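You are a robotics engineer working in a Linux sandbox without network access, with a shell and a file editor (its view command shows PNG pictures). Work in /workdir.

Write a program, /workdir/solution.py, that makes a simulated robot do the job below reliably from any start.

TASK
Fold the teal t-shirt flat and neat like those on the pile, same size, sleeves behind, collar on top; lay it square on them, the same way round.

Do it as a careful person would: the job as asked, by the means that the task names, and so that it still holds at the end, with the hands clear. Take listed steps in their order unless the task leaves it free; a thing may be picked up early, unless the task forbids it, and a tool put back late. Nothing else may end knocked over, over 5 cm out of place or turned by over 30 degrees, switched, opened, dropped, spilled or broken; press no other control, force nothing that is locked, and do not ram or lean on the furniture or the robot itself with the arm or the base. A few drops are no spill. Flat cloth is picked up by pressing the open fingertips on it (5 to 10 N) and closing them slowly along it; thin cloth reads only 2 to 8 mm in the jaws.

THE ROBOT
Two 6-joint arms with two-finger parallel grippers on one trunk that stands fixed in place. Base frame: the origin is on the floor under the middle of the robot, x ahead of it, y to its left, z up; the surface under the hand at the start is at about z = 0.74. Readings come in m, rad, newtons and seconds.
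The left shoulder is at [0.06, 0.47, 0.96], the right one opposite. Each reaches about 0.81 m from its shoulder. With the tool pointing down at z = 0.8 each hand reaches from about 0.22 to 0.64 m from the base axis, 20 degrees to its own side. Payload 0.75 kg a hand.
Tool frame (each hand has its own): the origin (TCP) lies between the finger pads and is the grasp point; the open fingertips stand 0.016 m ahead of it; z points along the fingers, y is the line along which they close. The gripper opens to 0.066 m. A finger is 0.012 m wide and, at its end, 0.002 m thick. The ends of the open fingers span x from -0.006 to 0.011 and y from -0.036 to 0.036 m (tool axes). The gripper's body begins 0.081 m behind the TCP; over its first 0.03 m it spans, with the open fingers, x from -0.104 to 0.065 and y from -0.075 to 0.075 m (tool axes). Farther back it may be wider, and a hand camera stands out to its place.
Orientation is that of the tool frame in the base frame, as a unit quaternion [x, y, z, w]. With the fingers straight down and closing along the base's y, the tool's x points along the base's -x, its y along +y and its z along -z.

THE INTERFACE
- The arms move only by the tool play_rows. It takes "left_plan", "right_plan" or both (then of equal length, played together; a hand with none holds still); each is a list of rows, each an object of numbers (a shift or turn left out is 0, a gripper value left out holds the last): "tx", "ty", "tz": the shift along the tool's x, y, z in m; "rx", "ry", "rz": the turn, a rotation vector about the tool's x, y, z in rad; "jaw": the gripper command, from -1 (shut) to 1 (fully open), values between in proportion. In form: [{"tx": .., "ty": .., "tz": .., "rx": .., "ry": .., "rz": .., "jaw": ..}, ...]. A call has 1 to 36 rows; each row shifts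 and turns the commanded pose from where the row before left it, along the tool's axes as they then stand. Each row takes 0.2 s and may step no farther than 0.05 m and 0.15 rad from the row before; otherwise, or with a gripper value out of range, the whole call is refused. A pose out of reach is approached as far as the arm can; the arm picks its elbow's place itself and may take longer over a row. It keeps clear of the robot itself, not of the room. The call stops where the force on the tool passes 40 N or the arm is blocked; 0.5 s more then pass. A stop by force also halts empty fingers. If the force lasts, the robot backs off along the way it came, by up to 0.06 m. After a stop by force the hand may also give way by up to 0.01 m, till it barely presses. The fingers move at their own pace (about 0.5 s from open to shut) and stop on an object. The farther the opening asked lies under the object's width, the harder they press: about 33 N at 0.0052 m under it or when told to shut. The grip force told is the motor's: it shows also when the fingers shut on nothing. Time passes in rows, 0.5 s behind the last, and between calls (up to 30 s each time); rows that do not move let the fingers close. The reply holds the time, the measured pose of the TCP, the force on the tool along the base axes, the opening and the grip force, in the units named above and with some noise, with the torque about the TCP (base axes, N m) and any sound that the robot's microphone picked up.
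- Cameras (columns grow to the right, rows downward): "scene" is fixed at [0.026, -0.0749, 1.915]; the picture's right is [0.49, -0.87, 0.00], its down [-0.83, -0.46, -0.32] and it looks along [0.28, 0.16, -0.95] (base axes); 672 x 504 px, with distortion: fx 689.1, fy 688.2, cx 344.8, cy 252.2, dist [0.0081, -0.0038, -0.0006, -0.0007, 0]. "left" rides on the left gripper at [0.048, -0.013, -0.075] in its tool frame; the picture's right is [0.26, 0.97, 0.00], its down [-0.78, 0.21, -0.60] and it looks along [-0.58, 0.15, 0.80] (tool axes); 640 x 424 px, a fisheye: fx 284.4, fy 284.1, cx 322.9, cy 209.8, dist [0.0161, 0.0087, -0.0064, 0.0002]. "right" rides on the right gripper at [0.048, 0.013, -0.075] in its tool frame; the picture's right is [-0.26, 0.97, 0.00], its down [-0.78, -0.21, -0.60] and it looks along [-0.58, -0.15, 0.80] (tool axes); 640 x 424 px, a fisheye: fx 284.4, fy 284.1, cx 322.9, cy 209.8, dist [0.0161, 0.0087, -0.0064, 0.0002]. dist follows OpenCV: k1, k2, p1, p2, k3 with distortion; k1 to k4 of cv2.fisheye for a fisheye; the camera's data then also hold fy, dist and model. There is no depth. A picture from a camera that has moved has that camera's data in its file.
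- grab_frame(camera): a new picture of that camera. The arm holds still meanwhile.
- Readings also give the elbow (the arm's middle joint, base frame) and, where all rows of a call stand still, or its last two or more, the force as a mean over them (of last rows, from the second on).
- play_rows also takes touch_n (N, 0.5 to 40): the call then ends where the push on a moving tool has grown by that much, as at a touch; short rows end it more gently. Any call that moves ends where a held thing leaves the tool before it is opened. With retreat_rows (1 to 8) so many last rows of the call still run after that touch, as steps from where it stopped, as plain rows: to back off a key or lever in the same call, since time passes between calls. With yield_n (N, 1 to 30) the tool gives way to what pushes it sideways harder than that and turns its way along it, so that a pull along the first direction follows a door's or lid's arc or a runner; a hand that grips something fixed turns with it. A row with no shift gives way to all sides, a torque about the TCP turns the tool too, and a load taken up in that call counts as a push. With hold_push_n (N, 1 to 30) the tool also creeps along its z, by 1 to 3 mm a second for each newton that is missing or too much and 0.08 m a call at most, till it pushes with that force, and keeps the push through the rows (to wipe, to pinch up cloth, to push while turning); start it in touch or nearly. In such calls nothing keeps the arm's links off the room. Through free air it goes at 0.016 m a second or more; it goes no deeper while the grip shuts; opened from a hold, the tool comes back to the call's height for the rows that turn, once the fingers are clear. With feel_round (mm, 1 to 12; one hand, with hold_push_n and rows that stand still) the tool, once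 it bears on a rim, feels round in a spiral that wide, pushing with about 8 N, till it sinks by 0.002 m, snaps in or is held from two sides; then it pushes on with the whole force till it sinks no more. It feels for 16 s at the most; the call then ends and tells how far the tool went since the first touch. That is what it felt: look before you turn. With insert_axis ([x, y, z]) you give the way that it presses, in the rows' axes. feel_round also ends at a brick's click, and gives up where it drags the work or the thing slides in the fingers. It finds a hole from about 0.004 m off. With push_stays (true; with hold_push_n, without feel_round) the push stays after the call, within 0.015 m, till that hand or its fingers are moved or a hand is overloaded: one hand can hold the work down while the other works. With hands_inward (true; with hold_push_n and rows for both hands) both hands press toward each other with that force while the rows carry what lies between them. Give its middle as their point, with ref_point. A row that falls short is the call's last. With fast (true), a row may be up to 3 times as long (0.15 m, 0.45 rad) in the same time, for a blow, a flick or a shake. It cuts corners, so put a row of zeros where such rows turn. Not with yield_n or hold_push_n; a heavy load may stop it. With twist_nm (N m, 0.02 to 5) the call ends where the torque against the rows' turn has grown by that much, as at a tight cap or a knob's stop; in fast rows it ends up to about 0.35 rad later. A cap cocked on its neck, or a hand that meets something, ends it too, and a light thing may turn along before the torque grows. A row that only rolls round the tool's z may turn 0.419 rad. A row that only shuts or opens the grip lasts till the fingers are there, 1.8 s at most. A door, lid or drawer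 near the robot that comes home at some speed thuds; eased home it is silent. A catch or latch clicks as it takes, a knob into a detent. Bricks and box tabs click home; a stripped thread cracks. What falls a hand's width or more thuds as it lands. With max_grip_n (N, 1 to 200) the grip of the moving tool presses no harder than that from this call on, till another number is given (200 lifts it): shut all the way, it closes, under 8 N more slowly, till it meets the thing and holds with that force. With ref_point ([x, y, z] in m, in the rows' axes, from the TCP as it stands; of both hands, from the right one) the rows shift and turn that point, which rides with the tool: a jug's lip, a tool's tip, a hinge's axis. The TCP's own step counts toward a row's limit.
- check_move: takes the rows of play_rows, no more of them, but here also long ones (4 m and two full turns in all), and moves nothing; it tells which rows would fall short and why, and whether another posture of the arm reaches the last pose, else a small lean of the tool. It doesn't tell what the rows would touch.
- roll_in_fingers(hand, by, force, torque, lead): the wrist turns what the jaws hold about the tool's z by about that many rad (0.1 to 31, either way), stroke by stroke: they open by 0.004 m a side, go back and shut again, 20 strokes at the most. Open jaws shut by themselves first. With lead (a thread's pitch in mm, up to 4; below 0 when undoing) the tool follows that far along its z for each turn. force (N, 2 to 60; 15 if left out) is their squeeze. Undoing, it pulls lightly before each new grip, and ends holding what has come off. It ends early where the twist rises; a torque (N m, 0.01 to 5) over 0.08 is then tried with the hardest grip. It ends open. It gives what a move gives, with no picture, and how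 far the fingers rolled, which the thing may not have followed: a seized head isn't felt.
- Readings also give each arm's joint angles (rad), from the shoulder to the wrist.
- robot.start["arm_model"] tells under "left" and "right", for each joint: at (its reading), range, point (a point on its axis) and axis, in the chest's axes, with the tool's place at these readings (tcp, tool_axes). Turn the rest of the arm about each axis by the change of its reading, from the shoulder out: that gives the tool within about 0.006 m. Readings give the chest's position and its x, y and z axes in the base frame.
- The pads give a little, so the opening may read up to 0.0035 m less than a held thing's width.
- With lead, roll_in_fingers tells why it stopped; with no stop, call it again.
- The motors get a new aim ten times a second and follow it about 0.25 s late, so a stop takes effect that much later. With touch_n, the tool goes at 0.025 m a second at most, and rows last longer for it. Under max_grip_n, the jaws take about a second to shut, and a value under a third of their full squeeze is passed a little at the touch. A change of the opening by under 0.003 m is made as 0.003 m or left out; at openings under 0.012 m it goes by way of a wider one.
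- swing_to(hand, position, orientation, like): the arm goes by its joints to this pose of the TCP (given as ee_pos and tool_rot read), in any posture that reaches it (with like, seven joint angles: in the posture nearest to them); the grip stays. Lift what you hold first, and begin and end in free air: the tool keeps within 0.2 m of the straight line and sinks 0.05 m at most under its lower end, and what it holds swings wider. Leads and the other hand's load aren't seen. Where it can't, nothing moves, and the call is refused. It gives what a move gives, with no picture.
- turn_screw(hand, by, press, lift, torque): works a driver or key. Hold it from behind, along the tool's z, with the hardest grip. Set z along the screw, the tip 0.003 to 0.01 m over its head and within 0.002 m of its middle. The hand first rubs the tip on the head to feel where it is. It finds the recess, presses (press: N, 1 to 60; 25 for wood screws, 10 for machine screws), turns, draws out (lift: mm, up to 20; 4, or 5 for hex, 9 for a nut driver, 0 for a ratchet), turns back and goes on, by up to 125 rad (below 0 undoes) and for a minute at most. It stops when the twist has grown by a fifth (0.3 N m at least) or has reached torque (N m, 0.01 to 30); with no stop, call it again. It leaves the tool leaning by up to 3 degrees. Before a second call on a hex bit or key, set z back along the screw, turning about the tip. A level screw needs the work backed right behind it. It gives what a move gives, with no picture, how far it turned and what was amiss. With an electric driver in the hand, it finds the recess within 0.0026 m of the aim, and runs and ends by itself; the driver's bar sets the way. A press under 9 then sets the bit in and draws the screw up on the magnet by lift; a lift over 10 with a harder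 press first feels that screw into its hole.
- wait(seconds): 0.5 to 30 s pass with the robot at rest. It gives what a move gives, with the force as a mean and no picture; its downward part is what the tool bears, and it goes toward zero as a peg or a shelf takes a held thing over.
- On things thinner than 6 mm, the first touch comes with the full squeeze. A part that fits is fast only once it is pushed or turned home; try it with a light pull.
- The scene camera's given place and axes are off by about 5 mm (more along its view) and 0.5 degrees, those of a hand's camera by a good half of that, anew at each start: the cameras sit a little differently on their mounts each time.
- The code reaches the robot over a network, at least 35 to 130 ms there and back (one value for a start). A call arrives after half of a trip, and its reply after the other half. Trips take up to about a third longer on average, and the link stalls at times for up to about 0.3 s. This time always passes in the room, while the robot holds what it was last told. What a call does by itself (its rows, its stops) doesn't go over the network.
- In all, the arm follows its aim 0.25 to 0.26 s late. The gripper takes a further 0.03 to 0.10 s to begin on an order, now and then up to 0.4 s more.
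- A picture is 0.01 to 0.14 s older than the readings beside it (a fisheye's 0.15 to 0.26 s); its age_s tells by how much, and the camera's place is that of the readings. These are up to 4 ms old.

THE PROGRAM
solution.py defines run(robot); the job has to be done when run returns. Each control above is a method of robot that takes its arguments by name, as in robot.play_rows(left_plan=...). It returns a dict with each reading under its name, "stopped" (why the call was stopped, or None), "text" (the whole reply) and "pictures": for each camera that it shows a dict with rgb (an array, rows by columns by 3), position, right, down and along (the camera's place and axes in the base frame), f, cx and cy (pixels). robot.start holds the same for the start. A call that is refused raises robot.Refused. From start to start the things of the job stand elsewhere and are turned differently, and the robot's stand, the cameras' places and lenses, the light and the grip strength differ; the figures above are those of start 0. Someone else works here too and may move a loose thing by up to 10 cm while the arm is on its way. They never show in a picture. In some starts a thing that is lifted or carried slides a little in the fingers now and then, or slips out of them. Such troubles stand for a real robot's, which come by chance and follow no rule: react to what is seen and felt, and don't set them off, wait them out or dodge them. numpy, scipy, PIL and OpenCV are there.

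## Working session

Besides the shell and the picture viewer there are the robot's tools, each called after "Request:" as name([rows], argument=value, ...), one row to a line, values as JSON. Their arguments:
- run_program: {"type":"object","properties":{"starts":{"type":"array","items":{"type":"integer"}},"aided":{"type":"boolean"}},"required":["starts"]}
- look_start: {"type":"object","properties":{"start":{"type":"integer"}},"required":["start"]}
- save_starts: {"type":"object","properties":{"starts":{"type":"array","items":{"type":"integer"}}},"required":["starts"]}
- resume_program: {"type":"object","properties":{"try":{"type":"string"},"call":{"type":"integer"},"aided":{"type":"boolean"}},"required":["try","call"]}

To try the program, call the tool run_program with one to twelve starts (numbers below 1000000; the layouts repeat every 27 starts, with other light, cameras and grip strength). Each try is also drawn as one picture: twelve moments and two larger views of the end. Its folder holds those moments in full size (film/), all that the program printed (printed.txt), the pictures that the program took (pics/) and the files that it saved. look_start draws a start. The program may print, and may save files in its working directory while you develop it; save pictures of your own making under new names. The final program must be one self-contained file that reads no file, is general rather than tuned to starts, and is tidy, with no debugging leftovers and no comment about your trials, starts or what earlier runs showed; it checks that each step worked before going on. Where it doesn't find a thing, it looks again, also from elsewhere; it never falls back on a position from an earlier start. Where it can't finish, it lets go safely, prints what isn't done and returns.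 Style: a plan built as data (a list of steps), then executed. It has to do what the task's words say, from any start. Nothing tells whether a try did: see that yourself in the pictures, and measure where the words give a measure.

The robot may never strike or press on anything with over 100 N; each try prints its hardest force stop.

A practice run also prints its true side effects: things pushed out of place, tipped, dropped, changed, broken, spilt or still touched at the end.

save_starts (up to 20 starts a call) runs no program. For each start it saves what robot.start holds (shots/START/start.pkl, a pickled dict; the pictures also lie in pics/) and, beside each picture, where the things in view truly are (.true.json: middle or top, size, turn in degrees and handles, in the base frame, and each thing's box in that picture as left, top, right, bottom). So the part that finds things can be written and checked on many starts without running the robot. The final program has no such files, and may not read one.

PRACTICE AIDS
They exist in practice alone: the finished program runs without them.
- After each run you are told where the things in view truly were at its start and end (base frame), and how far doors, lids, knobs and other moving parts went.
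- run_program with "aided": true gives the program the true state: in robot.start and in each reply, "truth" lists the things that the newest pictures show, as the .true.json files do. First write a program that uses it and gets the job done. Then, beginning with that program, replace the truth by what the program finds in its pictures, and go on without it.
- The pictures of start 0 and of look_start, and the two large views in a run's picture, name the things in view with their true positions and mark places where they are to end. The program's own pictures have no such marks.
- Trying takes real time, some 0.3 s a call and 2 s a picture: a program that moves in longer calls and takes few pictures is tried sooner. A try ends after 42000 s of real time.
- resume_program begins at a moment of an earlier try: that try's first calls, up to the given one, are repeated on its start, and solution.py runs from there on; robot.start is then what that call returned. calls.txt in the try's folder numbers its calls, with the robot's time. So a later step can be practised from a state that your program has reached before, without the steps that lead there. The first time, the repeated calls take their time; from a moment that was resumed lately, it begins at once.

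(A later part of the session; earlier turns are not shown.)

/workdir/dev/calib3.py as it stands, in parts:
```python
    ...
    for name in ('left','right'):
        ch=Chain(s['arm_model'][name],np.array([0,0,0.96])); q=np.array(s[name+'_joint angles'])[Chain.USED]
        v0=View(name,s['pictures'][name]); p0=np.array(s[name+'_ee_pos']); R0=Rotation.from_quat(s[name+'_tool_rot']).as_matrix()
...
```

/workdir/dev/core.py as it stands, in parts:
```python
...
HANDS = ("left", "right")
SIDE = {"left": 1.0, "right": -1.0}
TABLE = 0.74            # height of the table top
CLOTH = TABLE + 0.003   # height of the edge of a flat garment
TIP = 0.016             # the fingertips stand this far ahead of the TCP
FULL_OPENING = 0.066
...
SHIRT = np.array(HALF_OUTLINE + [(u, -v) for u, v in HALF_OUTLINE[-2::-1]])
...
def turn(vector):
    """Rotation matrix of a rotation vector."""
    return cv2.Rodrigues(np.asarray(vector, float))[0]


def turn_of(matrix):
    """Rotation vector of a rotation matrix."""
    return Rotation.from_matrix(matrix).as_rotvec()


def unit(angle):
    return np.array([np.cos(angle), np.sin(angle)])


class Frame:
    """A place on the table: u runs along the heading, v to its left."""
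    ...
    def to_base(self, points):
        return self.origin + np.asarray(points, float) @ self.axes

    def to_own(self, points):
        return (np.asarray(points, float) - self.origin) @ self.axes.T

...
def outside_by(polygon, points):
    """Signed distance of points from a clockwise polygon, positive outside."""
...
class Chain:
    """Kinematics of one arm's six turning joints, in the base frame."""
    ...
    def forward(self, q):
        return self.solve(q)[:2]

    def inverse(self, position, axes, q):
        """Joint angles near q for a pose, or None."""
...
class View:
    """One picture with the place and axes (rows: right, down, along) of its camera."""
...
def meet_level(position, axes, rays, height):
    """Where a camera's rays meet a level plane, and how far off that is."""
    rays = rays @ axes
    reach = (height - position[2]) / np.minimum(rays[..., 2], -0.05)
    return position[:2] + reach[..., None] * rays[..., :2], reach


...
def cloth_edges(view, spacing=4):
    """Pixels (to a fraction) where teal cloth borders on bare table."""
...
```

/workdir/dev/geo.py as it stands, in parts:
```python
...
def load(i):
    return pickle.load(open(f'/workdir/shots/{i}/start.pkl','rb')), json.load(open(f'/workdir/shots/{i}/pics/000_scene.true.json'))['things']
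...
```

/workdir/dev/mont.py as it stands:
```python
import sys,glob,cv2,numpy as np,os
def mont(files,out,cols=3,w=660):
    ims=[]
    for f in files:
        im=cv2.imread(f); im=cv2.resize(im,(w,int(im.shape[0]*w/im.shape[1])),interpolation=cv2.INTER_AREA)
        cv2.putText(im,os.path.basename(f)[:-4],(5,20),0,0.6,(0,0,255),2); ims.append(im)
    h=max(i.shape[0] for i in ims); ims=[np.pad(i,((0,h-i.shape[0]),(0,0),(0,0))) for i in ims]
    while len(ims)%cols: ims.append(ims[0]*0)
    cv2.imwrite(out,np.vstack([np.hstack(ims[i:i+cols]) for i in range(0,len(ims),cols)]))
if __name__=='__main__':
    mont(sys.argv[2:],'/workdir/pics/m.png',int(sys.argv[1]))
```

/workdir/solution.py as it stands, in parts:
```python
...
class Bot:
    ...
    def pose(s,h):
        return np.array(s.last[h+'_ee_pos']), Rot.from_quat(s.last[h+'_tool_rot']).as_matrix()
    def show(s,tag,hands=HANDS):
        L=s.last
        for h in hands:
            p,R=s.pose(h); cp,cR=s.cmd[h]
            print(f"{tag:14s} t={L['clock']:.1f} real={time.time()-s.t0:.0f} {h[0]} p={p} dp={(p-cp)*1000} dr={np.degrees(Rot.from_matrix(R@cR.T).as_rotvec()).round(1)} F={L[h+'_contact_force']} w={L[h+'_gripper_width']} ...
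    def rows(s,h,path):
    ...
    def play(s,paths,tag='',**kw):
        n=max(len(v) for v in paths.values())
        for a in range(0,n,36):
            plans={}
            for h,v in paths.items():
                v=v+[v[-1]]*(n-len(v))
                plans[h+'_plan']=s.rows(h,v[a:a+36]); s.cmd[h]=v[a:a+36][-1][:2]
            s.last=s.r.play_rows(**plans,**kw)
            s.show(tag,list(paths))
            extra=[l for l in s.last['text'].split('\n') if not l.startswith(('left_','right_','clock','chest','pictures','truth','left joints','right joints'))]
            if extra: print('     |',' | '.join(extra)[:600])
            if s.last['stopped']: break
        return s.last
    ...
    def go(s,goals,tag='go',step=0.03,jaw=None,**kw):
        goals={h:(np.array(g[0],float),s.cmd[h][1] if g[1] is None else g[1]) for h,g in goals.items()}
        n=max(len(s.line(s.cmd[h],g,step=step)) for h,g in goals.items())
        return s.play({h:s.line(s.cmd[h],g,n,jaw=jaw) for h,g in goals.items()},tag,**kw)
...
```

```bash
cd /workdir/dev; cat > rig.py <<'EOF'


# ---------------------------------------------------------------- moving

class Trouble(Exception):
    """A step did not work out."""


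X, Y, Z, HEADING, TILT, ROLL, OPENING = range(7)
DOWN = np.diag([-1.0, 1.0, -1.0])
DEG = np.pi / 180


def pose(xy, height, heading=0.0, tilt=0.0, roll=0.0, opening=FULL_OPENING):
    """A hand's pose: the point between the fingertips, its height over the table, the heading
    (square to the closing line), the fingers' tilt toward it, their roll to its left, the opening."""
    return np.array([xy[0], xy[1], TABLE + height, heading, tilt, roll, opening], float)


def changed(p, **parts):
    p = p.copy()
    for name, value in parts.items():
        if name == "xy":
            p[:2] = value
        elif name == "height":
            p[Z] = TABLE + value
        else:
            p[{"heading": HEADING, "tilt": TILT, "roll": ROLL, "opening": OPENING}[name]] = value
    return p


def tool_axes(p):
    return turn([0, 0, p[HEADING]]) @ turn([0, -p[TILT], 0]) @ turn([p[ROLL], 0, 0]) @ DOWN


class Rig:
    """The robot, commanded in true poses: its joint and camera errors are allowed for."""

    def __init__(self, robot):
        self.robot, self.reading = robot, robot.start
        chest = np.array(robot.start["chest position"], float)
        self.chain = {h: Chain(robot.start["arm_model"][h], chest) for h in HANDS}
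        self.errors = {"left": np.zeros(12), "right": np.zeros(12), "scene": np.zeros(6)}
        self.mount, self.aim, self.aim_joints, self.at = {}, {}, {}, {}
        for hand in HANDS:
            view = View(hand, robot.start["pictures"][hand])
            tcp, axes = self.read_pose(hand)
            self.mount[hand] = (axes.T @ (view.position - tcp), view.axes @ axes)
            self.at[hand] = pose((0, 0), 0)
            self.take_stock(hand)

    def read_pose(self, hand):
        return (np.array(self.reading[hand + "_ee_pos"], float),
                Rotation.from_quat(self.reading[hand + "_tool_rot"]).as_matrix())

    def joints(self, hand):
        q = np.array(self.reading[hand + "_joint angles"], float)[Chain.USED]
        return q

    def measured(self, hand):
        """The hand's true pose now."""
        tcp, axes = self.chain[hand].forward(self.joints(hand) + self.errors[hand][:6])
        heading, tilt, roll = Rotation.from_matrix(axes @ DOWN).as_euler("ZYX")
        heading += 2 * np.pi * np.round((self.at[hand][HEADING] - heading) / (2 * np.pi))
        return np.r_[tcp + TIP * axes[:, 2], heading, -tilt, roll, self.reading[hand + "_gripper_width"]]

    def take_stock(self, hand):
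        """Go on from where the hand is, after a move that was cut short."""
        self.aim[hand], self.aim_joints[hand] = self.read_pose(hand), self.joints(hand)
        self.at[hand] = changed(self.measured(hand), opening=self.at[hand][OPENING])

    def spare_reach(self, hand, p):
        """How much farther out from the shoulder the wrist could go."""
        wrist = p[:3] - 0.216 * tool_axes(p)[:, 2] - self.chain[hand].shoulder
        out, up = np.hypot(wrist[0], wrist[1]), wrist[2]
        if up < 0.094:
            return 0.302 + np.sqrt(max(0.09 - (up - 0.047) ** 2, 0)) - out
        return np.sqrt(max(0.606 ** 2 - up * up, 0)) - out

    def leaned(self, hand, p, level=False, spare=0.025):
        """The pose with the fingers leaned just enough to reach it; level keeps both tips level."""
        away = p[:2] - self.chain[hand].shoulder[:2]
        bearing = np.arctan2(away[1], away[0]) - p[HEADING]
        way = np.array([np.sign(np.cos(bearing)), 0.0]) if level else unit(bearing)
        tries = [changed(p, tilt=p[TILT] + lean * way[0], roll=p[ROLL] + lean * way[1])
                 for lean in np.arange(0, 49, 1.5) * DEG]
        return max(tries, key=lambda t: min(self.spare_reach(hand, t), spare))

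    def rows(self, hand, poses):
        chain, offset = self.chain[hand], self.errors[hand][:6]
        (tcp, axes), q, rows = self.aim[hand], self.aim_joints[hand] + offset, []
        for p in poses:
            goal = tool_axes(p)
            q = chain.inverse(p[:3] - TIP * goal[:, 2], goal, q)
            if q is None:
                raise Trouble(f"the {hand} hand cannot reach {np.round(p[:3], 2)}")
            next_tcp, next_axes = chain.forward(q - offset)
            step = np.r_[axes.T @ (next_tcp - tcp), turn_of(axes.T @ next_axes),
                         np.clip(2 * p[OPENING] / FULL_OPENING - 1, -1, 1)]
            rows.append(dict(zip(("tx", "ty", "tz", "rx", "ry", "rz", "jaw"), step.tolist())))
            tcp, axes = next_tcp, next_axes
        return rows, (tcp, axes), q - offset

    def play(self, paths, **options):
        """Play lists of poses, one row each; tells whether all rows ran in full."""
        count = max(len(path) for path in paths.values())
        for first in range(0, count, 36):
            parts = {h: (list(path) + [path[-1]] * count)[first:min(first + 36, count)]
                     for h, path in paths.items()}
            made = {h: self.rows(h, part) for h, part in parts.items()}
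            self.reading = self.robot.play_rows(**{h + "_plan": m[0] for h, m in made.items()}, **options)
            for hand, (_, aim, joints) in made.items():
                self.aim[hand], self.aim_joints[hand], self.at[hand] = aim, joints, parts[hand][-1]
            short = self.reading["stopped"] or "out of reach" in self.reading["text"]
            self.note(list(made), short)  # DEV
            if short:
                for hand in made:
                    self.take_stock(hand)
                return False
        return True

    def through(self, goals, speed=0.15, spin=0.6):
        """Rows along straight legs through each hand's goal poses, the hands keeping in step."""
        goals = {h: np.atleast_2d(g) for h, g in goals.items()}
        paths = {h: [self.at[h]] for h in goals}
        for leg in range(max(len(g) for g in goals.values())):
            steps = {h: g[min(leg, len(g) - 1)] - paths[h][-1] for h, g in goals.items()}
            seconds = max(max(np.linalg.norm(s[:3]) / speed, np.linalg.norm(s[3:6]) / spin)
                          for s in steps.values())
            count = max(1, int(np.ceil(seconds / 0.2 - 0.05)))
            for hand, step in steps.items():
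                start = paths[hand][-1]
                paths[hand] += [start + step * k / count for k in range(1, count + 1)]
        return {h: path[1:] for h, path in paths.items()}

    def move(self, goals, speed=0.15, spin=0.6, **options):
        return self.play(self.through(goals, speed, spin), **options)

    def place(self, view, errors=None):
        """The true place and axes of a picture's camera."""
        errors = self.errors[view.name] if errors is None else errors
        if view.name == "scene":
            return view.told[0] + errors[3:], view.told[1] @ turn(errors[:3])
        tcp, axes = self.chain[view.name].forward(view.joints + errors[:6])
        spot, look = self.mount[view.name]
        return tcp + axes @ (spot + errors[9:]), look @ turn(errors[6:9]) @ axes.T

    def look(self, camera):
        view = View(camera, self.robot.grab_frame(camera=camera)["pictures"][camera])
        if camera != "scene":
            spot, look = self.mount[camera]
            axes = view.axes.T @ look
            view.joints = self.chain[camera].inverse(view.position - axes @ spot, axes, self.joints(camera))
        view.position, view.axes = self.place(view)
        self.keep(view)  # DEV
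        return view

    def parked(self, hand):
        return pose((0.32, 0.44 * SIDE[hand]), 0.20)


# ---------------------------------------------------------------- finding the open shirt

ERROR_SIZES = {"scene": np.r_[[0.4 * DEG] * 3, 0.004, 0.004, 0.008],
               "left": np.r_[np.array([1.5, 1, 1, 4, 3, 4, 0.3, 0.3, 0.3]) * DEG, [0.003] * 3]}
ERROR_SIZES["right"] = ERROR_SIZES["left"]


def edge_points(views, height=CLOTH):
    return np.vstack([meet_level(v.position, v.axes, v.rays(cloth_edges(v)), height)[0] for v in views])


def fit_outline(outline, points, guesses):
    """The place at which an outline best runs through the points, and how many it then meets."""
    best = None
    for numbers in guesses:
        for width in (0.02, 0.004):
            numbers = least_squares(lambda n: outside_by(outline, Frame(*n).to_own(points)), numbers,
                                    loss="cauchy", f_scale=width, x_scale=[1, 1, 5], max_nfev=12).x
        met = int((np.abs(outside_by(outline, Frame(*numbers).to_own(points))) < 0.005).sum())
        if best is None or met > best[1]:
            best = (Frame(*numbers), met)
    return best


def calibrate(rig, views, shirt):
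    """Fit the joint and camera errors, and the shirt's place, to pictures of the open shirt."""
    names = ("scene", "left", "right")
    cuts = np.cumsum([len(ERROR_SIZES[n]) for n in names])
    sizes = np.concatenate([ERROR_SIZES[n] for n in names] + [[1.0] * 3])
    rays = [v.rays(cloth_edges(v, 6)) for v in views]

    def misses(x, chosen):
        errors, frame = dict(zip(names, np.split(x, cuts))), Frame(*x[-3:])
        hits = [meet_level(*rig.place(v, errors[v.name]), r, CLOTH) for v, r in zip(views, chosen)]
        noise = np.concatenate([0.002 + reach / v.focal[0] for v, (_, reach) in zip(views, hits)])
        return outside_by(SHIRT, frame.to_own(np.vstack([points for points, _ in hits]))), noise

    x = np.concatenate([rig.errors[n] for n in names] + [shirt.numbers()])
    for gate in (0.05, 0.025, 0.012, 0.007):
        near = np.split(np.abs(misses(x, rays)[0]) < gate, np.cumsum([len(r) for r in rays])[:-1])
        chosen = [r[n] for r, n in zip(rays, near)]
        x = least_squares(lambda x: np.r_[np.divide(*misses(x, chosen)), 2 * (x / sizes)[:-3]], x,
                          loss="soft_l1", x_scale=np.minimum(sizes, 0.05), max_nfev=4).x
    rig.errors.update(zip(names, np.split(x, cuts)))
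    for hand in HANDS:
        rig.take_stock(hand)
    return Frame(*x[-3:]), np.median(np.abs(misses(x, chosen)[0]))
EOF
cat > devlib.py <<'EOF'

import time, pickle, os
np.set_printoptions(precision=3, suppress=True, linewidth=220)
T0=time.time(); LOG=[]; TAG=['']; NP=[0]
def _note(s,hands,short):
    L=s.reading
    LOG.append(dict(tag=TAG[0],short=bool(short),r={k:v for k,v in L.items() if k not in('pictures','text')},aim={h:s.aim_joints[h].copy() for h in hands},at={h:s.at[h].copy() for h in hands},err={h:s.errors[h].copy() for h in HANDS}))
    for h in hands:
        m=s.measured(h); d=m-s.at[h]
        print(f"{TAG[0]:10s} t={L['clock']:.0f}/{time.time()-T0:.0f} {h[0]} xy={m[:2]} h={(m[2]-TABLE)*1000:.1f} a={np.degrees(m[3:6]).round(0)} d={(d[:3]*1000).round(1)} F={L[h+'_contact_force']} w={m[6]*1000:.1f} g={L[h+'_grip_force']:.0f}")
    extra=[l for l in L['text'].split('\n') if not l.startswith(('left_','right_','clock','chest','pictures','truth','left joints','right joints','stops so'))]
    if extra: print('     |',' | '.join(extra)[:400])
def _keep(s,view):
    NP[0]+=1; view.tag=TAG[0]
    pickle.dump(view.__dict__,open(f'v{NP[0]:03d}_{TAG[0]}_{view.name}.pkl','wb'))
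Rig.note=_note; Rig.keep=_keep
def tag(t): TAG[0]=t
def truth(rig,name=''):
    r=rig.robot.grab_frame(camera='scene')
    v=View('scene',r['pictures']['scene']); v.position,v.axes=rig.place(v); tag(name); rig.keep(v)
    for t in r.get('truth',[]):
        if t['name']=='teal t-shirt':
            print('   TRUTH',name,{k:v for k,v in t.items() if k not in('box','name','corners')}); return t
def which(robot):
    p=np.array(robot.start['pictures']['scene']['position'])
    return min(STARTS,key=lambda i:np.linalg.norm(p-STARTS[i]))
def finish():
    pickle.dump(LOG,open('log.pkl','wb'))
def survey(rig):
    tag('survey')
    rig.move({h:rig.parked(h) for h in HANDS},0.2)
    views=[rig.look('scene')]
    pts=edge_points(views)
    shirt,met=fit_outline(SHIRT,pts,[(0.26,y,a) for y in(-0.1,0.0,0.12) for a in (-0.2,0.2)])
    print('shirt',shirt.numbers(),met,len(pts))
    y=shirt.to_base((0.18,0))[1]
    for lead in HANDS:
        other='left' if lead=='right' else 'right'; g=SIDE[lead]
        for xy,hh,hd,t in (((0.30,y*0.5+g*0.08),0.24,0,0),((0.46,y*0.5+g*0.18),0.17,-90,0),((0.33,y*0.4+g*0.02),0.10,-75,25),((0.50,y*0.5+g*0.10),0.10,-30,30)):
            rig.move({lead:rig.leaned(lead,pose(xy,hh,g*hd*DEG,t*DEG)),other:rig.parked(other)},0.2,0.7)
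            views.append(rig.look(lead))
    rig.move({h:rig.parked(h) for h in HANDS},0.2,0.7)
    t0=time.process_time()
    shirt,miss=calibrate(rig,views,shirt)
    print('calibrated',shirt.numbers(),miss,'cpu %.1f'%(time.process_time()-t0))
    for n,e in rig.errors.items(): print(n,np.degrees(e[:-3]).round(1),(e[-3:]*1000).round(1))
    return shirt
EOF
cat > build.py <<'EOF'
import sys,glob,pickle,os
st={}
for d in glob.glob('/workdir/shots/*'):
    st[int(os.path.basename(d))]=[round(float(x),4) for x in pickle.load(open(d+'/start.pkl','rb'))['pictures']['scene']['position']]
open('/workdir/solution.py','w').write(''.join(open('/workdir/dev/'+f).read() for f in sys.argv[1:])+f'\nSTARTS={st}\n')
EOF
cat > e4.py <<'EOF'

def pinch(rig,spots,w0,depth=0.008,still_inner=True,pics=True):
    """spots: hand -> (inner fingertip xy, outward direction angle, heading)"""
    goal={}
    for h,(inner,out,hd) in spots.items():
        goal[h]=rig.leaned(h,pose(inner+unit(out)*w0/2,0,hd,opening=w0),level=True)
    tag('over')
    rig.move({h:[changed(p,height=0.07),changed(p,height=0.012)] for h,p in goal.items()},0.2)
    tag('down')
    rig.move({h:changed(p,height=-depth) for h,p in goal.items()},0.035)
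    if pics:
        for h in goal: rig.look(h)
    tag('close')
    paths={}
    for h,(inner,out,hd) in spots.items():
        a=rig.at[h]; b=changed(a,xy=inner+unit(out)*(0.002 if still_inner else w0/2-0.001),opening=0)
        paths[h]=[a+(b-a)*k/6 for k in range(1,7)]
    rig.play(paths)
    if pics:
        for h in goal: rig.look(h)
def arc(rig,shirt,grips,vf,k=0.8,end_h=0.008,pics=True):
    """grips: hand -> (u, v, heading at end)"""
    N=12; paths={}
    for h,(u,v,hd) in grips.items():
        s=np.sign(v); L=abs(v)-vf; a=rig.at[h]; paths[h]=[]
        for i in range(1,N+1):
            f=i/N; ph=np.pi*f
            p=pose(shirt.to_base((u,s*(vf+L*np.cos(ph)))),k*L*np.sin(ph)+end_h*min(1,3*f),a[HEADING]+(hd-a[HEADING])*f,a[TILT]*(1-f),opening=0)
            paths[h].append(rig.leaned(h,p))
    tag('arc1'); rig.move({h:p[:6] for h,p in paths.items()},0.12)
    if pics: truth(rig,'arc1')
    tag('arc2'); rig.move({h:p[6:] for h,p in paths.items()},0.12)
    if pics:
        for h in grips: rig.look(h)
    tag('open')
    op={h:changed(rig.at[h],opening=0.02) for h in grips}
    rig.play({h:[p,p] for h,p in op.items()})
    tag('up')
    rig.move({h:[rig.leaned(h,changed(p,height=0.06)),changed(rig.parked(h),opening=0.02)] for h,p in op.items()},0.2)
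def run(robot):
    st=which(robot); rig=Rig(robot); shirt=survey(rig); truth(rig,'start')
    A=shirt.heading; w0=0.03
    def sleeve(h,ins):
        g=SIDE[h]; out=g*121*DEG; uv=np.array([0.2545,g*0.212])-unit(out)*ins
        return (shirt.to_base(uv),A+out,A+g*31*DEG),(uv[0],uv[1],A-g*31*DEG)
    def hem(g,ins,diag):
        out=g*(135 if diag else 90)*DEG; uv=(np.array([0,g*0.135]) if diag else np.array([0.012,g*0.135]))-unit(out)*(ins+0.003*diag)
        return (shirt.to_base(uv),A+out,A+g*45*DEG*diag),(uv[0],uv[1],A-g*20*DEG*diag)
    ins={21:0.02,48:0.033,102:0.02,156:0.033}[st]
    if st in (21,48):
        for h,o in (('left','right'),('right','left')):
            s,sg=sleeve(h,ins); c,cg=hem(SIDE[h],ins,True)
            pinch(rig,{h:s,o:c},w0); arc(rig,shirt,{h:sg,o:cg},0.081); truth(rig,'flap')
    else:
        q={h:hem(SIDE[h],ins,False) for h in HANDS}
        for h in HANDS:
            pinch(rig,{h:q[h][0]},w0); arc(rig,shirt,{h:q[h][1]},0.081); truth(rig,'hem')
            s,sg=sleeve(h,ins); pinch(rig,{h:s},w0); arc(rig,shirt,{h:sg},0.081); truth(rig,'flap')
            break
    finish()
EOF
python3 build.py core.py rig.py devlib.py e4.py
```

```text
(no output)
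```

Request:
run_program(starts=[21,48,102,156], aided=true)

```text
start 21: the program ran to its end; ended at 65 s after 50 calls; force stops 0; side effects: none; picture: runs/008_start21/film.png
truly, at the start (base frame, m): teal t-shirt middle [0.453, 0.015, 0.742], its own corners (two of the hem, then the upper outer ends) [[0.277, -0.128, 0.742], [0.264, 0.141, 0.745], [0.53, 0.228, 0.743], [0.55, -0.19, 0.743]], the middle of its top edge [0.613, 0.023, 0.742], 100% lying open; folded teal t-shirt middle [0.457, -0.418, 0.77], turned -117.0 degrees; folded teal t-shirt middle [0.45, -0.426, 0.75], turned -119.0 degrees
truly, at the end (base frame, m): teal t-shirt middle [0.435, -0.001, 0.746], its own corners (two of the hem, then the upper outer ends) [[0.26, -0.037, 0.753], [0.277, 0.036, 0.761], [0.531, -0.034, 0.757], [0.493, -0.173, 0.742]], the middle of its top edge [0.597, 0.017, 0.742], 64% lying open; folded teal t-shirt middle [0.457, -0.418, 0.77], turned -117.0 degrees; folded teal t-shirt middle [0.45, -0.426, 0.75], turned -119.0 degrees
         t=47/162 l xy=[0.321 0.438] h=200.6 a=[-0.  0.  0.] d=[ 0.8 -1.9  0.6] F=[4.4, -0.5, 0.1] w=20.4 g=0
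up         t=47/162 r xy=[ 0.316 -0.44 ] h=197.6 a=[-0. -1. -0.] d=[-3.6 -0.3 -2.4] F=[1.3, 1.0, -2.3] w=19.6 g=0
   TRUTH flap {'centre': [0.445, -0.006, 0.745], 'top_z': 0.771, 'own_corners': [[0.272, -0.125, 0.742], [0.284, 0.031, 0.768], [0.54, -0.023, 0.755], [0.548, -0.178, 0.742]], 'lies_open': 0.75, 'neck': [0.6, 0.037, 0.742]}
over       t=51/165 r xy=[ 0.542 -0.19 ] h=15.4 a=[-28.  -0.  -0.] d=[-1.1 -4.2  3.4] F=[0.4, -0.5, 1.8] w=28.8 g=0
over       t=51/165 l xy=[ 0.287 -0.117] h=5.0 a=[-42.  20.   2.] d=[ 0.   6.5 -7. ] F=[-1.3, 6.4, 2.0] w=29.2 g=0
down       t=52/170 r xy=[ 0.542 -0.19 ] h=-1.4 a=[-28.  -0.  -0.] d=[-0.6 -4.   6.6] F=[-6.4, -3.2, 7.8] w=28.4 g=0
down       t=52/170 l xy=[ 0.29  -0.125] h=2.2 a=[-42.  22.   1.] d=[ 3.  -1.7 10.2] F=[-2.8, 8.1, 14.2] w=29.6 g=0
close      t=54/185 r xy=[ 0.55 -0.18] h=-1.2 a=[-28.   0.   0.] d=[ 0.5 -5.4  6.8] F=[-8.7, -5.1, 10.3] w=0.0 g=23
close      t=54/185 l xy=[ 0.296 -0.12 ] h=1.8 a=[-42.  23.   1.] d=[-0.  -7.2  9.8] F=[2.8, -9.9, 10.2] w=2.0 g=10
arc1       t=57/206 r xy=[ 0.538 -0.067] h=81.0 a=[ 4. 12.  8.] d=[ -4.8  -8.  -18.1] F=[1.3, 2.0, -1.1] w=0.0 g=23
arc1       t=57/206 l xy=[ 0.294 -0.066] h=17.4 a=[-10.  10.   2.] d=[ -0.6   8.3 -20.8] F=[4.3, -10.8, -4.4] w=2.0 g=11
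   TRUTH arc1 {'centre': [0.438, -0.009, 0.746], 'top_z': 0.77, 'own_corners': [[0.285, -0.067, 0.761], [0.277, 0.012, 0.763], [0.534, -0.029, 0.755], [0.529, -0.181, 0.743]], 'lies_open': 0.68, 'neck': [0.594, 0.03, 0.742]}
arc2       t=60/225 r xy=[0.538 0.049] h=9.5 a=[34. 43. 10.] d=[ 2.  -5.7  1.5] F=[1.4, 1.5, 1.6] w=0.0 g=24
arc2       t=60/225 l xy=[ 0.293 -0.033] h=2.5 a=[23.  1.  0.] d=[ 0.1  3.1 -5.5] F=[2.1, -6.7, 4.8] w=2.0 g=10
open       t=62/236 r xy=[0.537 0.05 ] h=8.4 a=[35. 44. 10.] d=[ 0.5 -4.7  0.4] F=[-1.2, -0.9, 4.1] w=19.8 g=0
open       t=62/236 l xy=[ 0.292 -0.032] h=2.5 a=[23.  1.  1.] d=[-0.4  4.3 -5.5] F=[-0.2, 1.5, 2.4] w=20.0 g=0
up         t=65/244 r xy=[ 0.32 -0.44] h=199.6 a=[-0.  0.  0.] d=[-0.2 -0.  -0.4] F=[4.3, 0.6, 1.3] w=20.0 g=0
up         t=65/244 l xy=[0.317 0.44 ] h=195.2 a=[ 0. -1.  0.] d=[-3.2  0.4 -4.8] F=[1.0, -0.2, -2.1] w=20.0 g=0
   TRUTH flap {'centre': [0.435, -0.001, 0.746], 'top_z': 0.769, 'own_corners': [[0.26, -0.037, 0.753], [0.277, 0.036, 0.761], [0.531, -0.034, 0.757], [0.493, -0.173, 0.742]], 'lies_open': 0.64, 'neck': [0.597, 0.017, 0.742]}

start 48: the program ran to its end; ended at 67 s after 50 calls; force stops 0; side effects: none; picture: runs/008_start48/film.png
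truly, at the start (base frame, m): teal t-shirt middle [0.453, 0.015, 0.742], its own corners (two of the hem, then the upper outer ends) [[0.277, -0.128, 0.742], [0.264, 0.141, 0.745], [0.53, 0.228, 0.743], [0.55, -0.19, 0.743]], the middle of its top edge [0.613, 0.023, 0.742], 100% lying open; folded teal t-shirt middle [0.457, -0.418, 0.77], turned -117.0 degrees; folded teal t-shirt middle [0.45, -0.426, 0.75], turned -119.0 degrees
truly, at the end (base frame, m): teal t-shirt middle [0.436, -0.009, 0.747], its own corners (two of the hem, then the upper outer ends) [[0.264, -0.095, 0.749], [0.296, 0.067, 0.742], [0.552, -0.007, 0.762], [0.51, -0.052, 0.759]], the middle of its top edge [0.59, 0.029, 0.742], 61% lying open; folded teal t-shirt middle [0.457, -0.418, 0.77], turned -117.0 degrees; folded teal t-shirt middle [0.45, -0.426, 0.75], turned -119.0 degrees
0/195 r xy=[ 0.321 -0.442] h=197.2 a=[-0.  0.  0.] d=[ 0.7 -2.4 -2.8] F=[4.4, 0.6, 0.8] w=20.2 g=0
   TRUTH flap {'centre': [0.443, -0.008, 0.746], 'top_z': 0.774, 'own_corners': [[0.268, -0.125, 0.742], [0.301, 0.067, 0.742], [0.558, 0.002, 0.762], [0.543, -0.175, 0.742]], 'lies_open': 0.72, 'neck': [0.596, 0.039, 0.742]}
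over       t=54/199 r xy=[ 0.551 -0.183] h=14.8 a=[-29.  -0.  -0.] d=[ 2.9 -3.9  2.8] F=[0.3, -0.6, 1.8] w=29.4 g=0
over       t=54/199 l xy=[ 0.3   -0.113] h=10.9 a=[-42.  19.   1.] d=[ 3.8  2.3 -1.1] F=[-0.2, 1.3, 1.9] w=29.4 g=0
down       t=55/204 r xy=[ 0.553 -0.182] h=3.4 a=[-29.   0.   1.] d=[ 5.1 -2.6 11.4] F=[0.1, 0.0, 7.6] w=29.1 g=0
down       t=55/204 l xy=[ 0.302 -0.118] h=5.9 a=[-43.  21.   0.] d=[ 5.8 -2.9 13.9] F=[-2.4, 4.6, 13.7] w=29.4 g=1
close      t=57/223 r xy=[ 0.559 -0.174] h=2.8 a=[-29.   0.   1.] d=[ 5.  -5.6 10.8] F=[-8.8, -6.3, 10.6] w=1.6 g=21
close      t=57/223 l xy=[ 0.306 -0.117] h=6.4 a=[-43.  22.  -0.] d=[  1.8 -11.   14.4] F=[2.5, -8.7, 11.6] w=2.2 g=13
arc1       t=60/248 r xy=[ 0.548 -0.071] h=74.8 a=[ 3. 13. 10.] d=[ -2.7  -7.  -15.3] F=[6.6, 5.6, -1.6] w=1.3 g=19
arc1       t=60/248 l xy=[ 0.305 -0.067] h=10.3 a=[-11.  10.   1.] d=[  0.5   8.6 -20.5] F=[2.2, -5.3, -3.3] w=0.0 g=0
   TRUTH arc1 {'centre': [0.437, -0.009, 0.749], 'top_z': 0.82, 'own_corners': [[0.268, -0.097, 0.743], [0.296, 0.067, 0.742], [0.552, -0.006, 0.762], [0.535, -0.077, 0.81]], 'lies_open': 0.61, 'neck': [0.59, 0.029, 0.742]}
arc2       t=62/256 r xy=[ 0.549 -0.052] h=80.5 a=[ 7. 16. 11.] d=[  3.6 -91.1  72.5] F=[5.8, 5.1, -0.4] w=1.3 g=19
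arc2       t=62/256 l xy=[ 0.306 -0.063] h=10.8 a=[-6.  9.  1.] d=[  2.4 -15.2   2.8] F=[-0.1, -2.1, 0.0] w=0.0 g=0
     | stopped in row 3 (left hand): the held thing left the tool; the commanded pose is now the measured one
open       t=63/265 r xy=[ 0.548 -0.053] h=78.3 a=[ 6. 16. 11.] d=[-1.2 -1.  -2.2] F=[3.0, 3.0, -1.1] w=20.2 g=0
open       t=63/265 l xy=[ 0.306 -0.063] h=10.8 a=[-6.  9.  1.] d=[ 0. -0.  0.] F=[1.1, -2.1, -0.3] w=19.8 g=0
up         t=67/270 r xy=[ 0.32  -0.435] h=201.8 a=[-0.  0.  1.] d=[-0.2  5.   1.8] F=[4.9, 0.5, -0.2] w=20.2 g=0
up         t=67/270 l xy=[0.32  0.439] h=194.4 a=[-1. -0. -1.] d=[ 0.2 -1.1 -5.6] F=[1.9, -0.5, -0.8] w=19.8 g=0
   TRUTH flap {'centre': [0.436, -0.009, 0.747], 'top_z': 0.773, 'own_corners': [[0.264, -0.095, 0.749], [0.296, 0.067, 0.742], [0.552, -0.007, 0.762], [0.51, -0.052, 0.759]], 'lies_open': 0.61, 'neck': [0.59, 0.029, 0.742]}

start 102: the program ran to its end; ended at 55 s after 44 calls; force stops 0; side effects: none; picture: runs/008_start102/film.png
truly, at the start (base frame, m): teal t-shirt middle [0.453, 0.015, 0.742], its own corners (two of the hem, then the upper outer ends) [[0.277, -0.128, 0.742], [0.264, 0.141, 0.745], [0.53, 0.228, 0.743], [0.55, -0.19, 0.743]], the middle of its top edge [0.613, 0.023, 0.742], 100% lying open; folded teal t-shirt middle [0.457, -0.417, 0.77], turned -117.0 degrees; folded teal t-shirt middle [0.45, -0.426, 0.75], turned -119.0 degrees
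truly, at the end (base frame, m): teal t-shirt middle [0.446, 0.012, 0.743], its own corners (two of the hem, then the upper outer ends) [[0.28, -0.132, 0.742], [0.269, 0.057, 0.759], [0.494, 0.217, 0.742], [0.552, -0.181, 0.741]], the middle of its top edge [0.607, 0.032, 0.742], 96% lying open; folded teal t-shirt middle [0.457, -0.417, 0.77], turned -117.0 degrees; folded teal t-shirt middle [0.45, -0.426, 0.75], turned -119.0 degrees
.228, 0.743], [0.55, -0.19, 0.743]], 'lies_open': 1.0, 'neck': [0.613, 0.023, 0.742]}
over       t=27/27 l xy=[0.275 0.148] h=14.9 a=[3. 1. 0.] d=[1.8 3.6 2.9] F=[-0.8, 0.4, 1.8] w=30.1 g=0
down       t=28/32 l xy=[0.278 0.143] h=3.1 a=[ 3.  1. -1.] d=[ 3.9 -1.1 11.1] F=[-3.9, 5.2, 20.0] w=29.4 g=0
close      t=30/48 l xy=[0.28  0.131] h=3.1 a=[ 3.  1. -1.] d=[ 6.  -0.  11.1] F=[-4.4, 6.1, 20.8] w=2.7 g=7
arc1       t=32/62 l xy=[0.279 0.101] h=35.4 a=[3. 1. 0.] d=[2.4 5.3 0.2] F=[-1.6, 4.2, 1.0] w=2.7 g=7
   TRUTH arc1 {'centre': [0.448, 0.014, 0.744], 'top_z': 0.785, 'own_corners': [[0.275, -0.129, 0.742], [0.27, 0.09, 0.784], [0.512, 0.227, 0.743], [0.55, -0.187, 0.743]], 'lies_open': 1.0, 'neck': [0.608, 0.028, 0.742]}
arc2       t=34/72 l xy=[0.282 0.069] h=8.2 a=[3. 1. 1.] d=[3.7 7.2 0.2] F=[-2.6, 3.9, 1.6] w=2.7 g=7
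open       t=35/84 l xy=[0.282 0.067] h=7.8 a=[3. 1. 0.] d=[ 3.5  5.6 -0.2] F=[-2.3, 3.5, 2.3] w=19.6 g=0
up         t=38/93 l xy=[0.317 0.441] h=195.5 a=[ 0. -1. -0.] d=[-3.1  1.3 -4.5] F=[0.1, 0.7, -2.5] w=19.6 g=0
   TRUTH hem {'centre': [0.445, 0.011, 0.743], 'top_z': 0.765, 'own_corners': [[0.275, -0.132, 0.742], [0.267, 0.059, 0.759], [0.495, 0.216, 0.742], [0.55, -0.186, 0.743]], 'lies_open': 0.97, 'neck': [0.607, 0.028, 0.742]}
over       t=41/96 l xy=[0.515 0.239] h=17.3 a=[34.  0.  0.] d=[0.8 3.  5.3] F=[-1.5, 1.1, 2.0] w=30.7 g=0
down       t=42/96 l xy=[0.516 0.238] h=2.2 a=[34.  0. -0.] d=[ 1.6  2.6 10.2] F=[-7.8, 4.8, 11.1] w=31.3 g=2
close      t=44/99 l xy=[0.522 0.233] h=2.0 a=[34.  0.  0.] d=[ 0.5  7.7 10. ] F=[-15.4, 9.4, 17.3] w=0.0 g=24
arc1       t=47/102 l xy=[0.528 0.115] h=94.0 a=[ 3.  4. -3.] d=[-0.5  4.8 -5.1] F=[2.0, -1.0, -0.1] w=0.0 g=24
   TRUTH arc1 {'centre': [0.445, 0.011, 0.743], 'top_z': 0.765, 'own_corners': [[0.275, -0.132, 0.742], [0.267, 0.059, 0.759], [0.495, 0.216, 0.742], [0.55, -0.186, 0.743]], 'lies_open': 0.97, 'neck': [0.607, 0.028, 0.742]}
arc2       t=50/106 l xy=[0.538 0.002] h=10.2 a=[-28.  27.  -8.] d=[2.7 5.5 2.2] F=[-0.7, 0.3, 1.4] w=0.0 g=24
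open       t=51/117 l xy=[ 0.538 -0.001] h=10.3 a=[-28.  28.  -8.] d=[3.  3.3 2.3] F=[1.8, -1.3, 3.1] w=19.9 g=0
up         t=55/125 l xy=[0.322 0.44 ] h=199.3 a=[-0.  0. -0.] d=[ 1.9 -0.2 -0.7] F=[4.4, -0.2, -0.9] w=19.9 g=0
   TRUTH flap {'centre': [0.446, 0.012, 0.743], 'top_z': 0.765, 'own_corners': [[0.28, -0.132, 0.742], [0.269, 0.057, 0.759], [0.494, 0.217, 0.742], [0.552, -0.181, 0.741]], 'lies_open': 0.96, 'neck': [0.607, 0.032, 0.742]}

start 156: the program ran to its end; ended at 54 s after 44 calls; force stops 0; side effects: none; picture: runs/008_start156/film.png
truly, at the start (base frame, m): teal t-shirt middle [0.453, 0.015, 0.742], its own corners (two of the hem, then the upper outer ends) [[0.277, -0.128, 0.742], [0.264, 0.141, 0.745], [0.53, 0.228, 0.743], [0.55, -0.19, 0.743]], the middle of its top edge [0.613, 0.023, 0.742], 100% lying open; folded teal t-shirt middle [0.457, -0.418, 0.77], turned -117.0 degrees; folded teal t-shirt middle [0.45, -0.426, 0.75], turned -119.0 degrees
truly, at the end (base frame, m): teal t-shirt middle [0.448, 0.014, 0.743], its own corners (two of the hem, then the upper outer ends) [[0.272, -0.12, 0.742], [0.267, 0.111, 0.742], [0.511, 0.221, 0.742], [0.544, -0.188, 0.743]], the middle of its top edge [0.61, 0.024, 0.742], 99% lying open; folded teal t-shirt middle [0.457, -0.418, 0.77], turned -117.0 degrees; folded teal t-shirt middle [0.45, -0.426, 0.75], turned -119.0 degrees
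.53, 0.228, 0.743], [0.55, -0.19, 0.743]], 'lies_open': 1.0, 'neck': [0.613, 0.023, 0.742]}
over       t=27/27 l xy=[0.273 0.12 ] h=12.3 a=[3. 1. 0.] d=[0.7 3.9 0.3] F=[-0.2, 0.0, 1.6] w=29.8 g=0
down       t=28/29 l xy=[0.275 0.121] h=-6.1 a=[3. 1. 0.] d=[2.  4.5 1.9] F=[-0.2, 0.1, 2.1] w=29.8 g=0
close      t=30/47 l xy=[0.277 0.113] h=-8.1 a=[4. 1. 0.] d=[ 4.1  9.7 -0.1] F=[-2.0, 4.5, 5.2] w=4.5 g=7
arc1       t=32/63 l xy=[0.274 0.092] h=16.7 a=[3. 1. 1.] d=[-0.7 11.3 -8.1] F=[-0.8, 2.9, -0.9] w=4.5 g=7
   TRUTH arc1 {'centre': [0.448, 0.015, 0.744], 'top_z': 0.78, 'own_corners': [[0.272, -0.12, 0.742], [0.265, 0.097, 0.754], [0.516, 0.224, 0.743], [0.544, -0.188, 0.743]], 'lies_open': 1.0, 'neck': [0.61, 0.024, 0.742]}
arc2       t=34/75 l xy=[0.277 0.07 ] h=5.9 a=[4. 1. 1.] d=[ 1.5 10.2 -2.1] F=[-2.7, 4.6, 2.7] w=4.5 g=7
open       t=35/85 l xy=[0.277 0.07 ] h=5.0 a=[4. 1. 1.] d=[ 0.7 10.2 -3. ] F=[-2.1, 3.1, 2.2] w=19.5 g=0
up         t=38/93 l xy=[0.315 0.445] h=196.7 a=[ 0. -0.  0.] d=[-4.8  5.1 -3.3] F=[-0.3, -1.0, -3.2] w=19.5 g=0
   TRUTH hem {'centre': [0.448, 0.014, 0.743], 'top_z': 0.763, 'own_corners': [[0.272, -0.12, 0.742], [0.267, 0.111, 0.742], [0.511, 0.221, 0.742], [0.544, -0.188, 0.743]], 'lies_open': 0.99, 'neck': [0.61, 0.024, 0.742]}
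over       t=41/96 l xy=[0.519 0.217] h=13.0 a=[34.  0.  0.] d=[0.  6.1 1. ] F=[-1.4, 0.4, 2.2] w=29.4 g=0
down       t=42/96 l xy=[0.52  0.216] h=-3.8 a=[34.  0. -0.] d=[0.7 5.7 4.2] F=[0.4, -0.1, 1.4] w=29.4 g=0
close      t=44/103 l xy=[0.526 0.208] h=-7.7 a=[35.  0.  0.] d=[-0.7  7.7  0.3] F=[-6.4, 4.0, 1.5] w=0.0 g=18
arc1       t=47/108 l xy=[0.532 0.104] h=78.2 a=[ 4.  6. -5.] d=[ -1.4   8.1 -12. ] F=[6.7, -4.5, -0.8] w=0.0 g=18
   TRUTH arc1 {'centre': [0.448, 0.014, 0.743], 'top_z': 0.763, 'own_corners': [[0.272, -0.12, 0.742], [0.267, 0.111, 0.742], [0.511, 0.221, 0.742], [0.544, -0.188, 0.743]], 'lies_open': 0.99, 'neck': [0.61, 0.024, 0.742]}
arc2       t=49/110 l xy=[ 0.542 -0.001] h=8.0 a=[-28.  30.  -9.] d=[2.3 5.4 0. ] F=[0.7, -0.6, 2.0] w=0.0 g=18
open       t=50/112 l xy=[ 0.541 -0.002] h=8.0 a=[-28.  30.  -9.] d=[1.4 4.5 0. ] F=[-2.5, 2.3, 1.6] w=19.8 g=0
up         t=54/114 l xy=[0.321 0.441] h=200.1 a=[ 0.  0. -0.] d=[0.6 0.8 0.1] F=[3.5, -0.3, -0.5] w=19.8 g=0
   TRUTH flap {'centre': [0.448, 0.014, 0.743], 'top_z': 0.763, 'own_corners': [[0.272, -0.12, 0.742], [0.267, 0.111, 0.742], [0.511, 0.221, 0.742], [0.544, -0.188, 0.743]], 'lies_open': 0.99, 'neck': [0.61, 0.024, 0.742]}
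```

```bash
cd /workdir; for s in 21 48 102 156; do grep -E '^(shirt|calib|scene|left|right)' runs/008_start$s/printed.txt; done; cd runs/008_start21/pics; ls; python3 /workdir/dev/mont.py 4 $(ls *.png | tail -17 | head -16)
```

```text
shirt [0.273 0.002 0.052] 248 304
calibrated [0.274 0.006 0.061] 0.0012617684624800177 cpu 0.7
left [ 1.  -0.1  1.  -3.  -1.  -1.1 -0.2  0.3 -0. ] [-1.8  9.2  0.9]
right [ 0.  -0.7  1.8  2.9 -3.8 -4.3 -0.2  0.4  0. ] [-0.3  3.3 -1.5]
scene [-0.1  0.  -0.5] [-0.3  0.   3.7]
shirt [0.274 0.01  0.046] 244 256
calibrated [0.275 0.004 0.049] 0.002882177533619727 cpu 0.6
left [ 0.6 -0.1  0.1 -2.8 -0.1 -2.4  0.  -0.  -0. ] [ 1.1  0.  -0.4]
right [-0.4 -0.2 -0.2  2.7 -1.9 -4.5 -0.  -0.   0. ] [ 0.2 -0.6  0. ]
scene [0.1 0.  0. ] [ 0.3 -0.5 -0.7]
shirt [0.273 0.008 0.049] 247 284
calibrated [0.269 0.014 0.057] 0.0009189683817841954 cpu 0.7
left [ 0.7 -1.2  2.  -3.1 -0.6 -1.7  0.   0.2  0. ] [0.9 0.6 2.3]
right [ 1.  -0.3  0.3  2.5 -2.2 -2.5 -0.1  0.4  0. ] [-0.  -0.3 -0.5]
scene [-0.2 -0.1 -0.3] [-0.5  2.6 -4.7]
shirt [0.276 0.008 0.042] 229 297
calibrated [ 0.267 -0.001  0.059] 0.0011608792426008878 cpu 0.8
left [ 2.   0.1  2.9 -3.  -3.   0.4  0.5  0.5  0. ] [ -3.8   1.5 -12.2]
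right [-0.2 -2.6  3.8  3.  -3.9 -4.6 -0.   0.3  0. ] [ 5.5  0.3 -1.4]
scene [ 0.5 -0.4 -0.3] [-3.2 -1.5  4.1]
000_left.json
000_left.png
000_right.json
000_right.png
000_scene.json
000_scene.png
002_scene.json
002_scene.png
004_left.json
004_left.png
007_left.json
007_left.png
009_left.json
009_left.png
011_left.json
011_left.png
014_right.json
014_right.png
016_right.json
016_right.png
019_right.json
019_right.png
021_right.json
021_right.png
023_scene.json
023_scene.png
027_left.json
027_left.png
028_right.json
028_right.png
030_left.json
030_left.png
031_right.json
031_right.png
034_scene.json
034_scene.png
036_left.json
036_left.png
037_right.json
037_right.png
041_scene.json
041_scene.png
045_right.json
045_right.png
046_left.json
046_left.png
048_right.json
048_right.png
049_left.json
049_left.png
051_scene.json
051_scene.png
053_right.json
053_right.png
054_left.json
054_left.png
058_scene.json
058_scene.png
```

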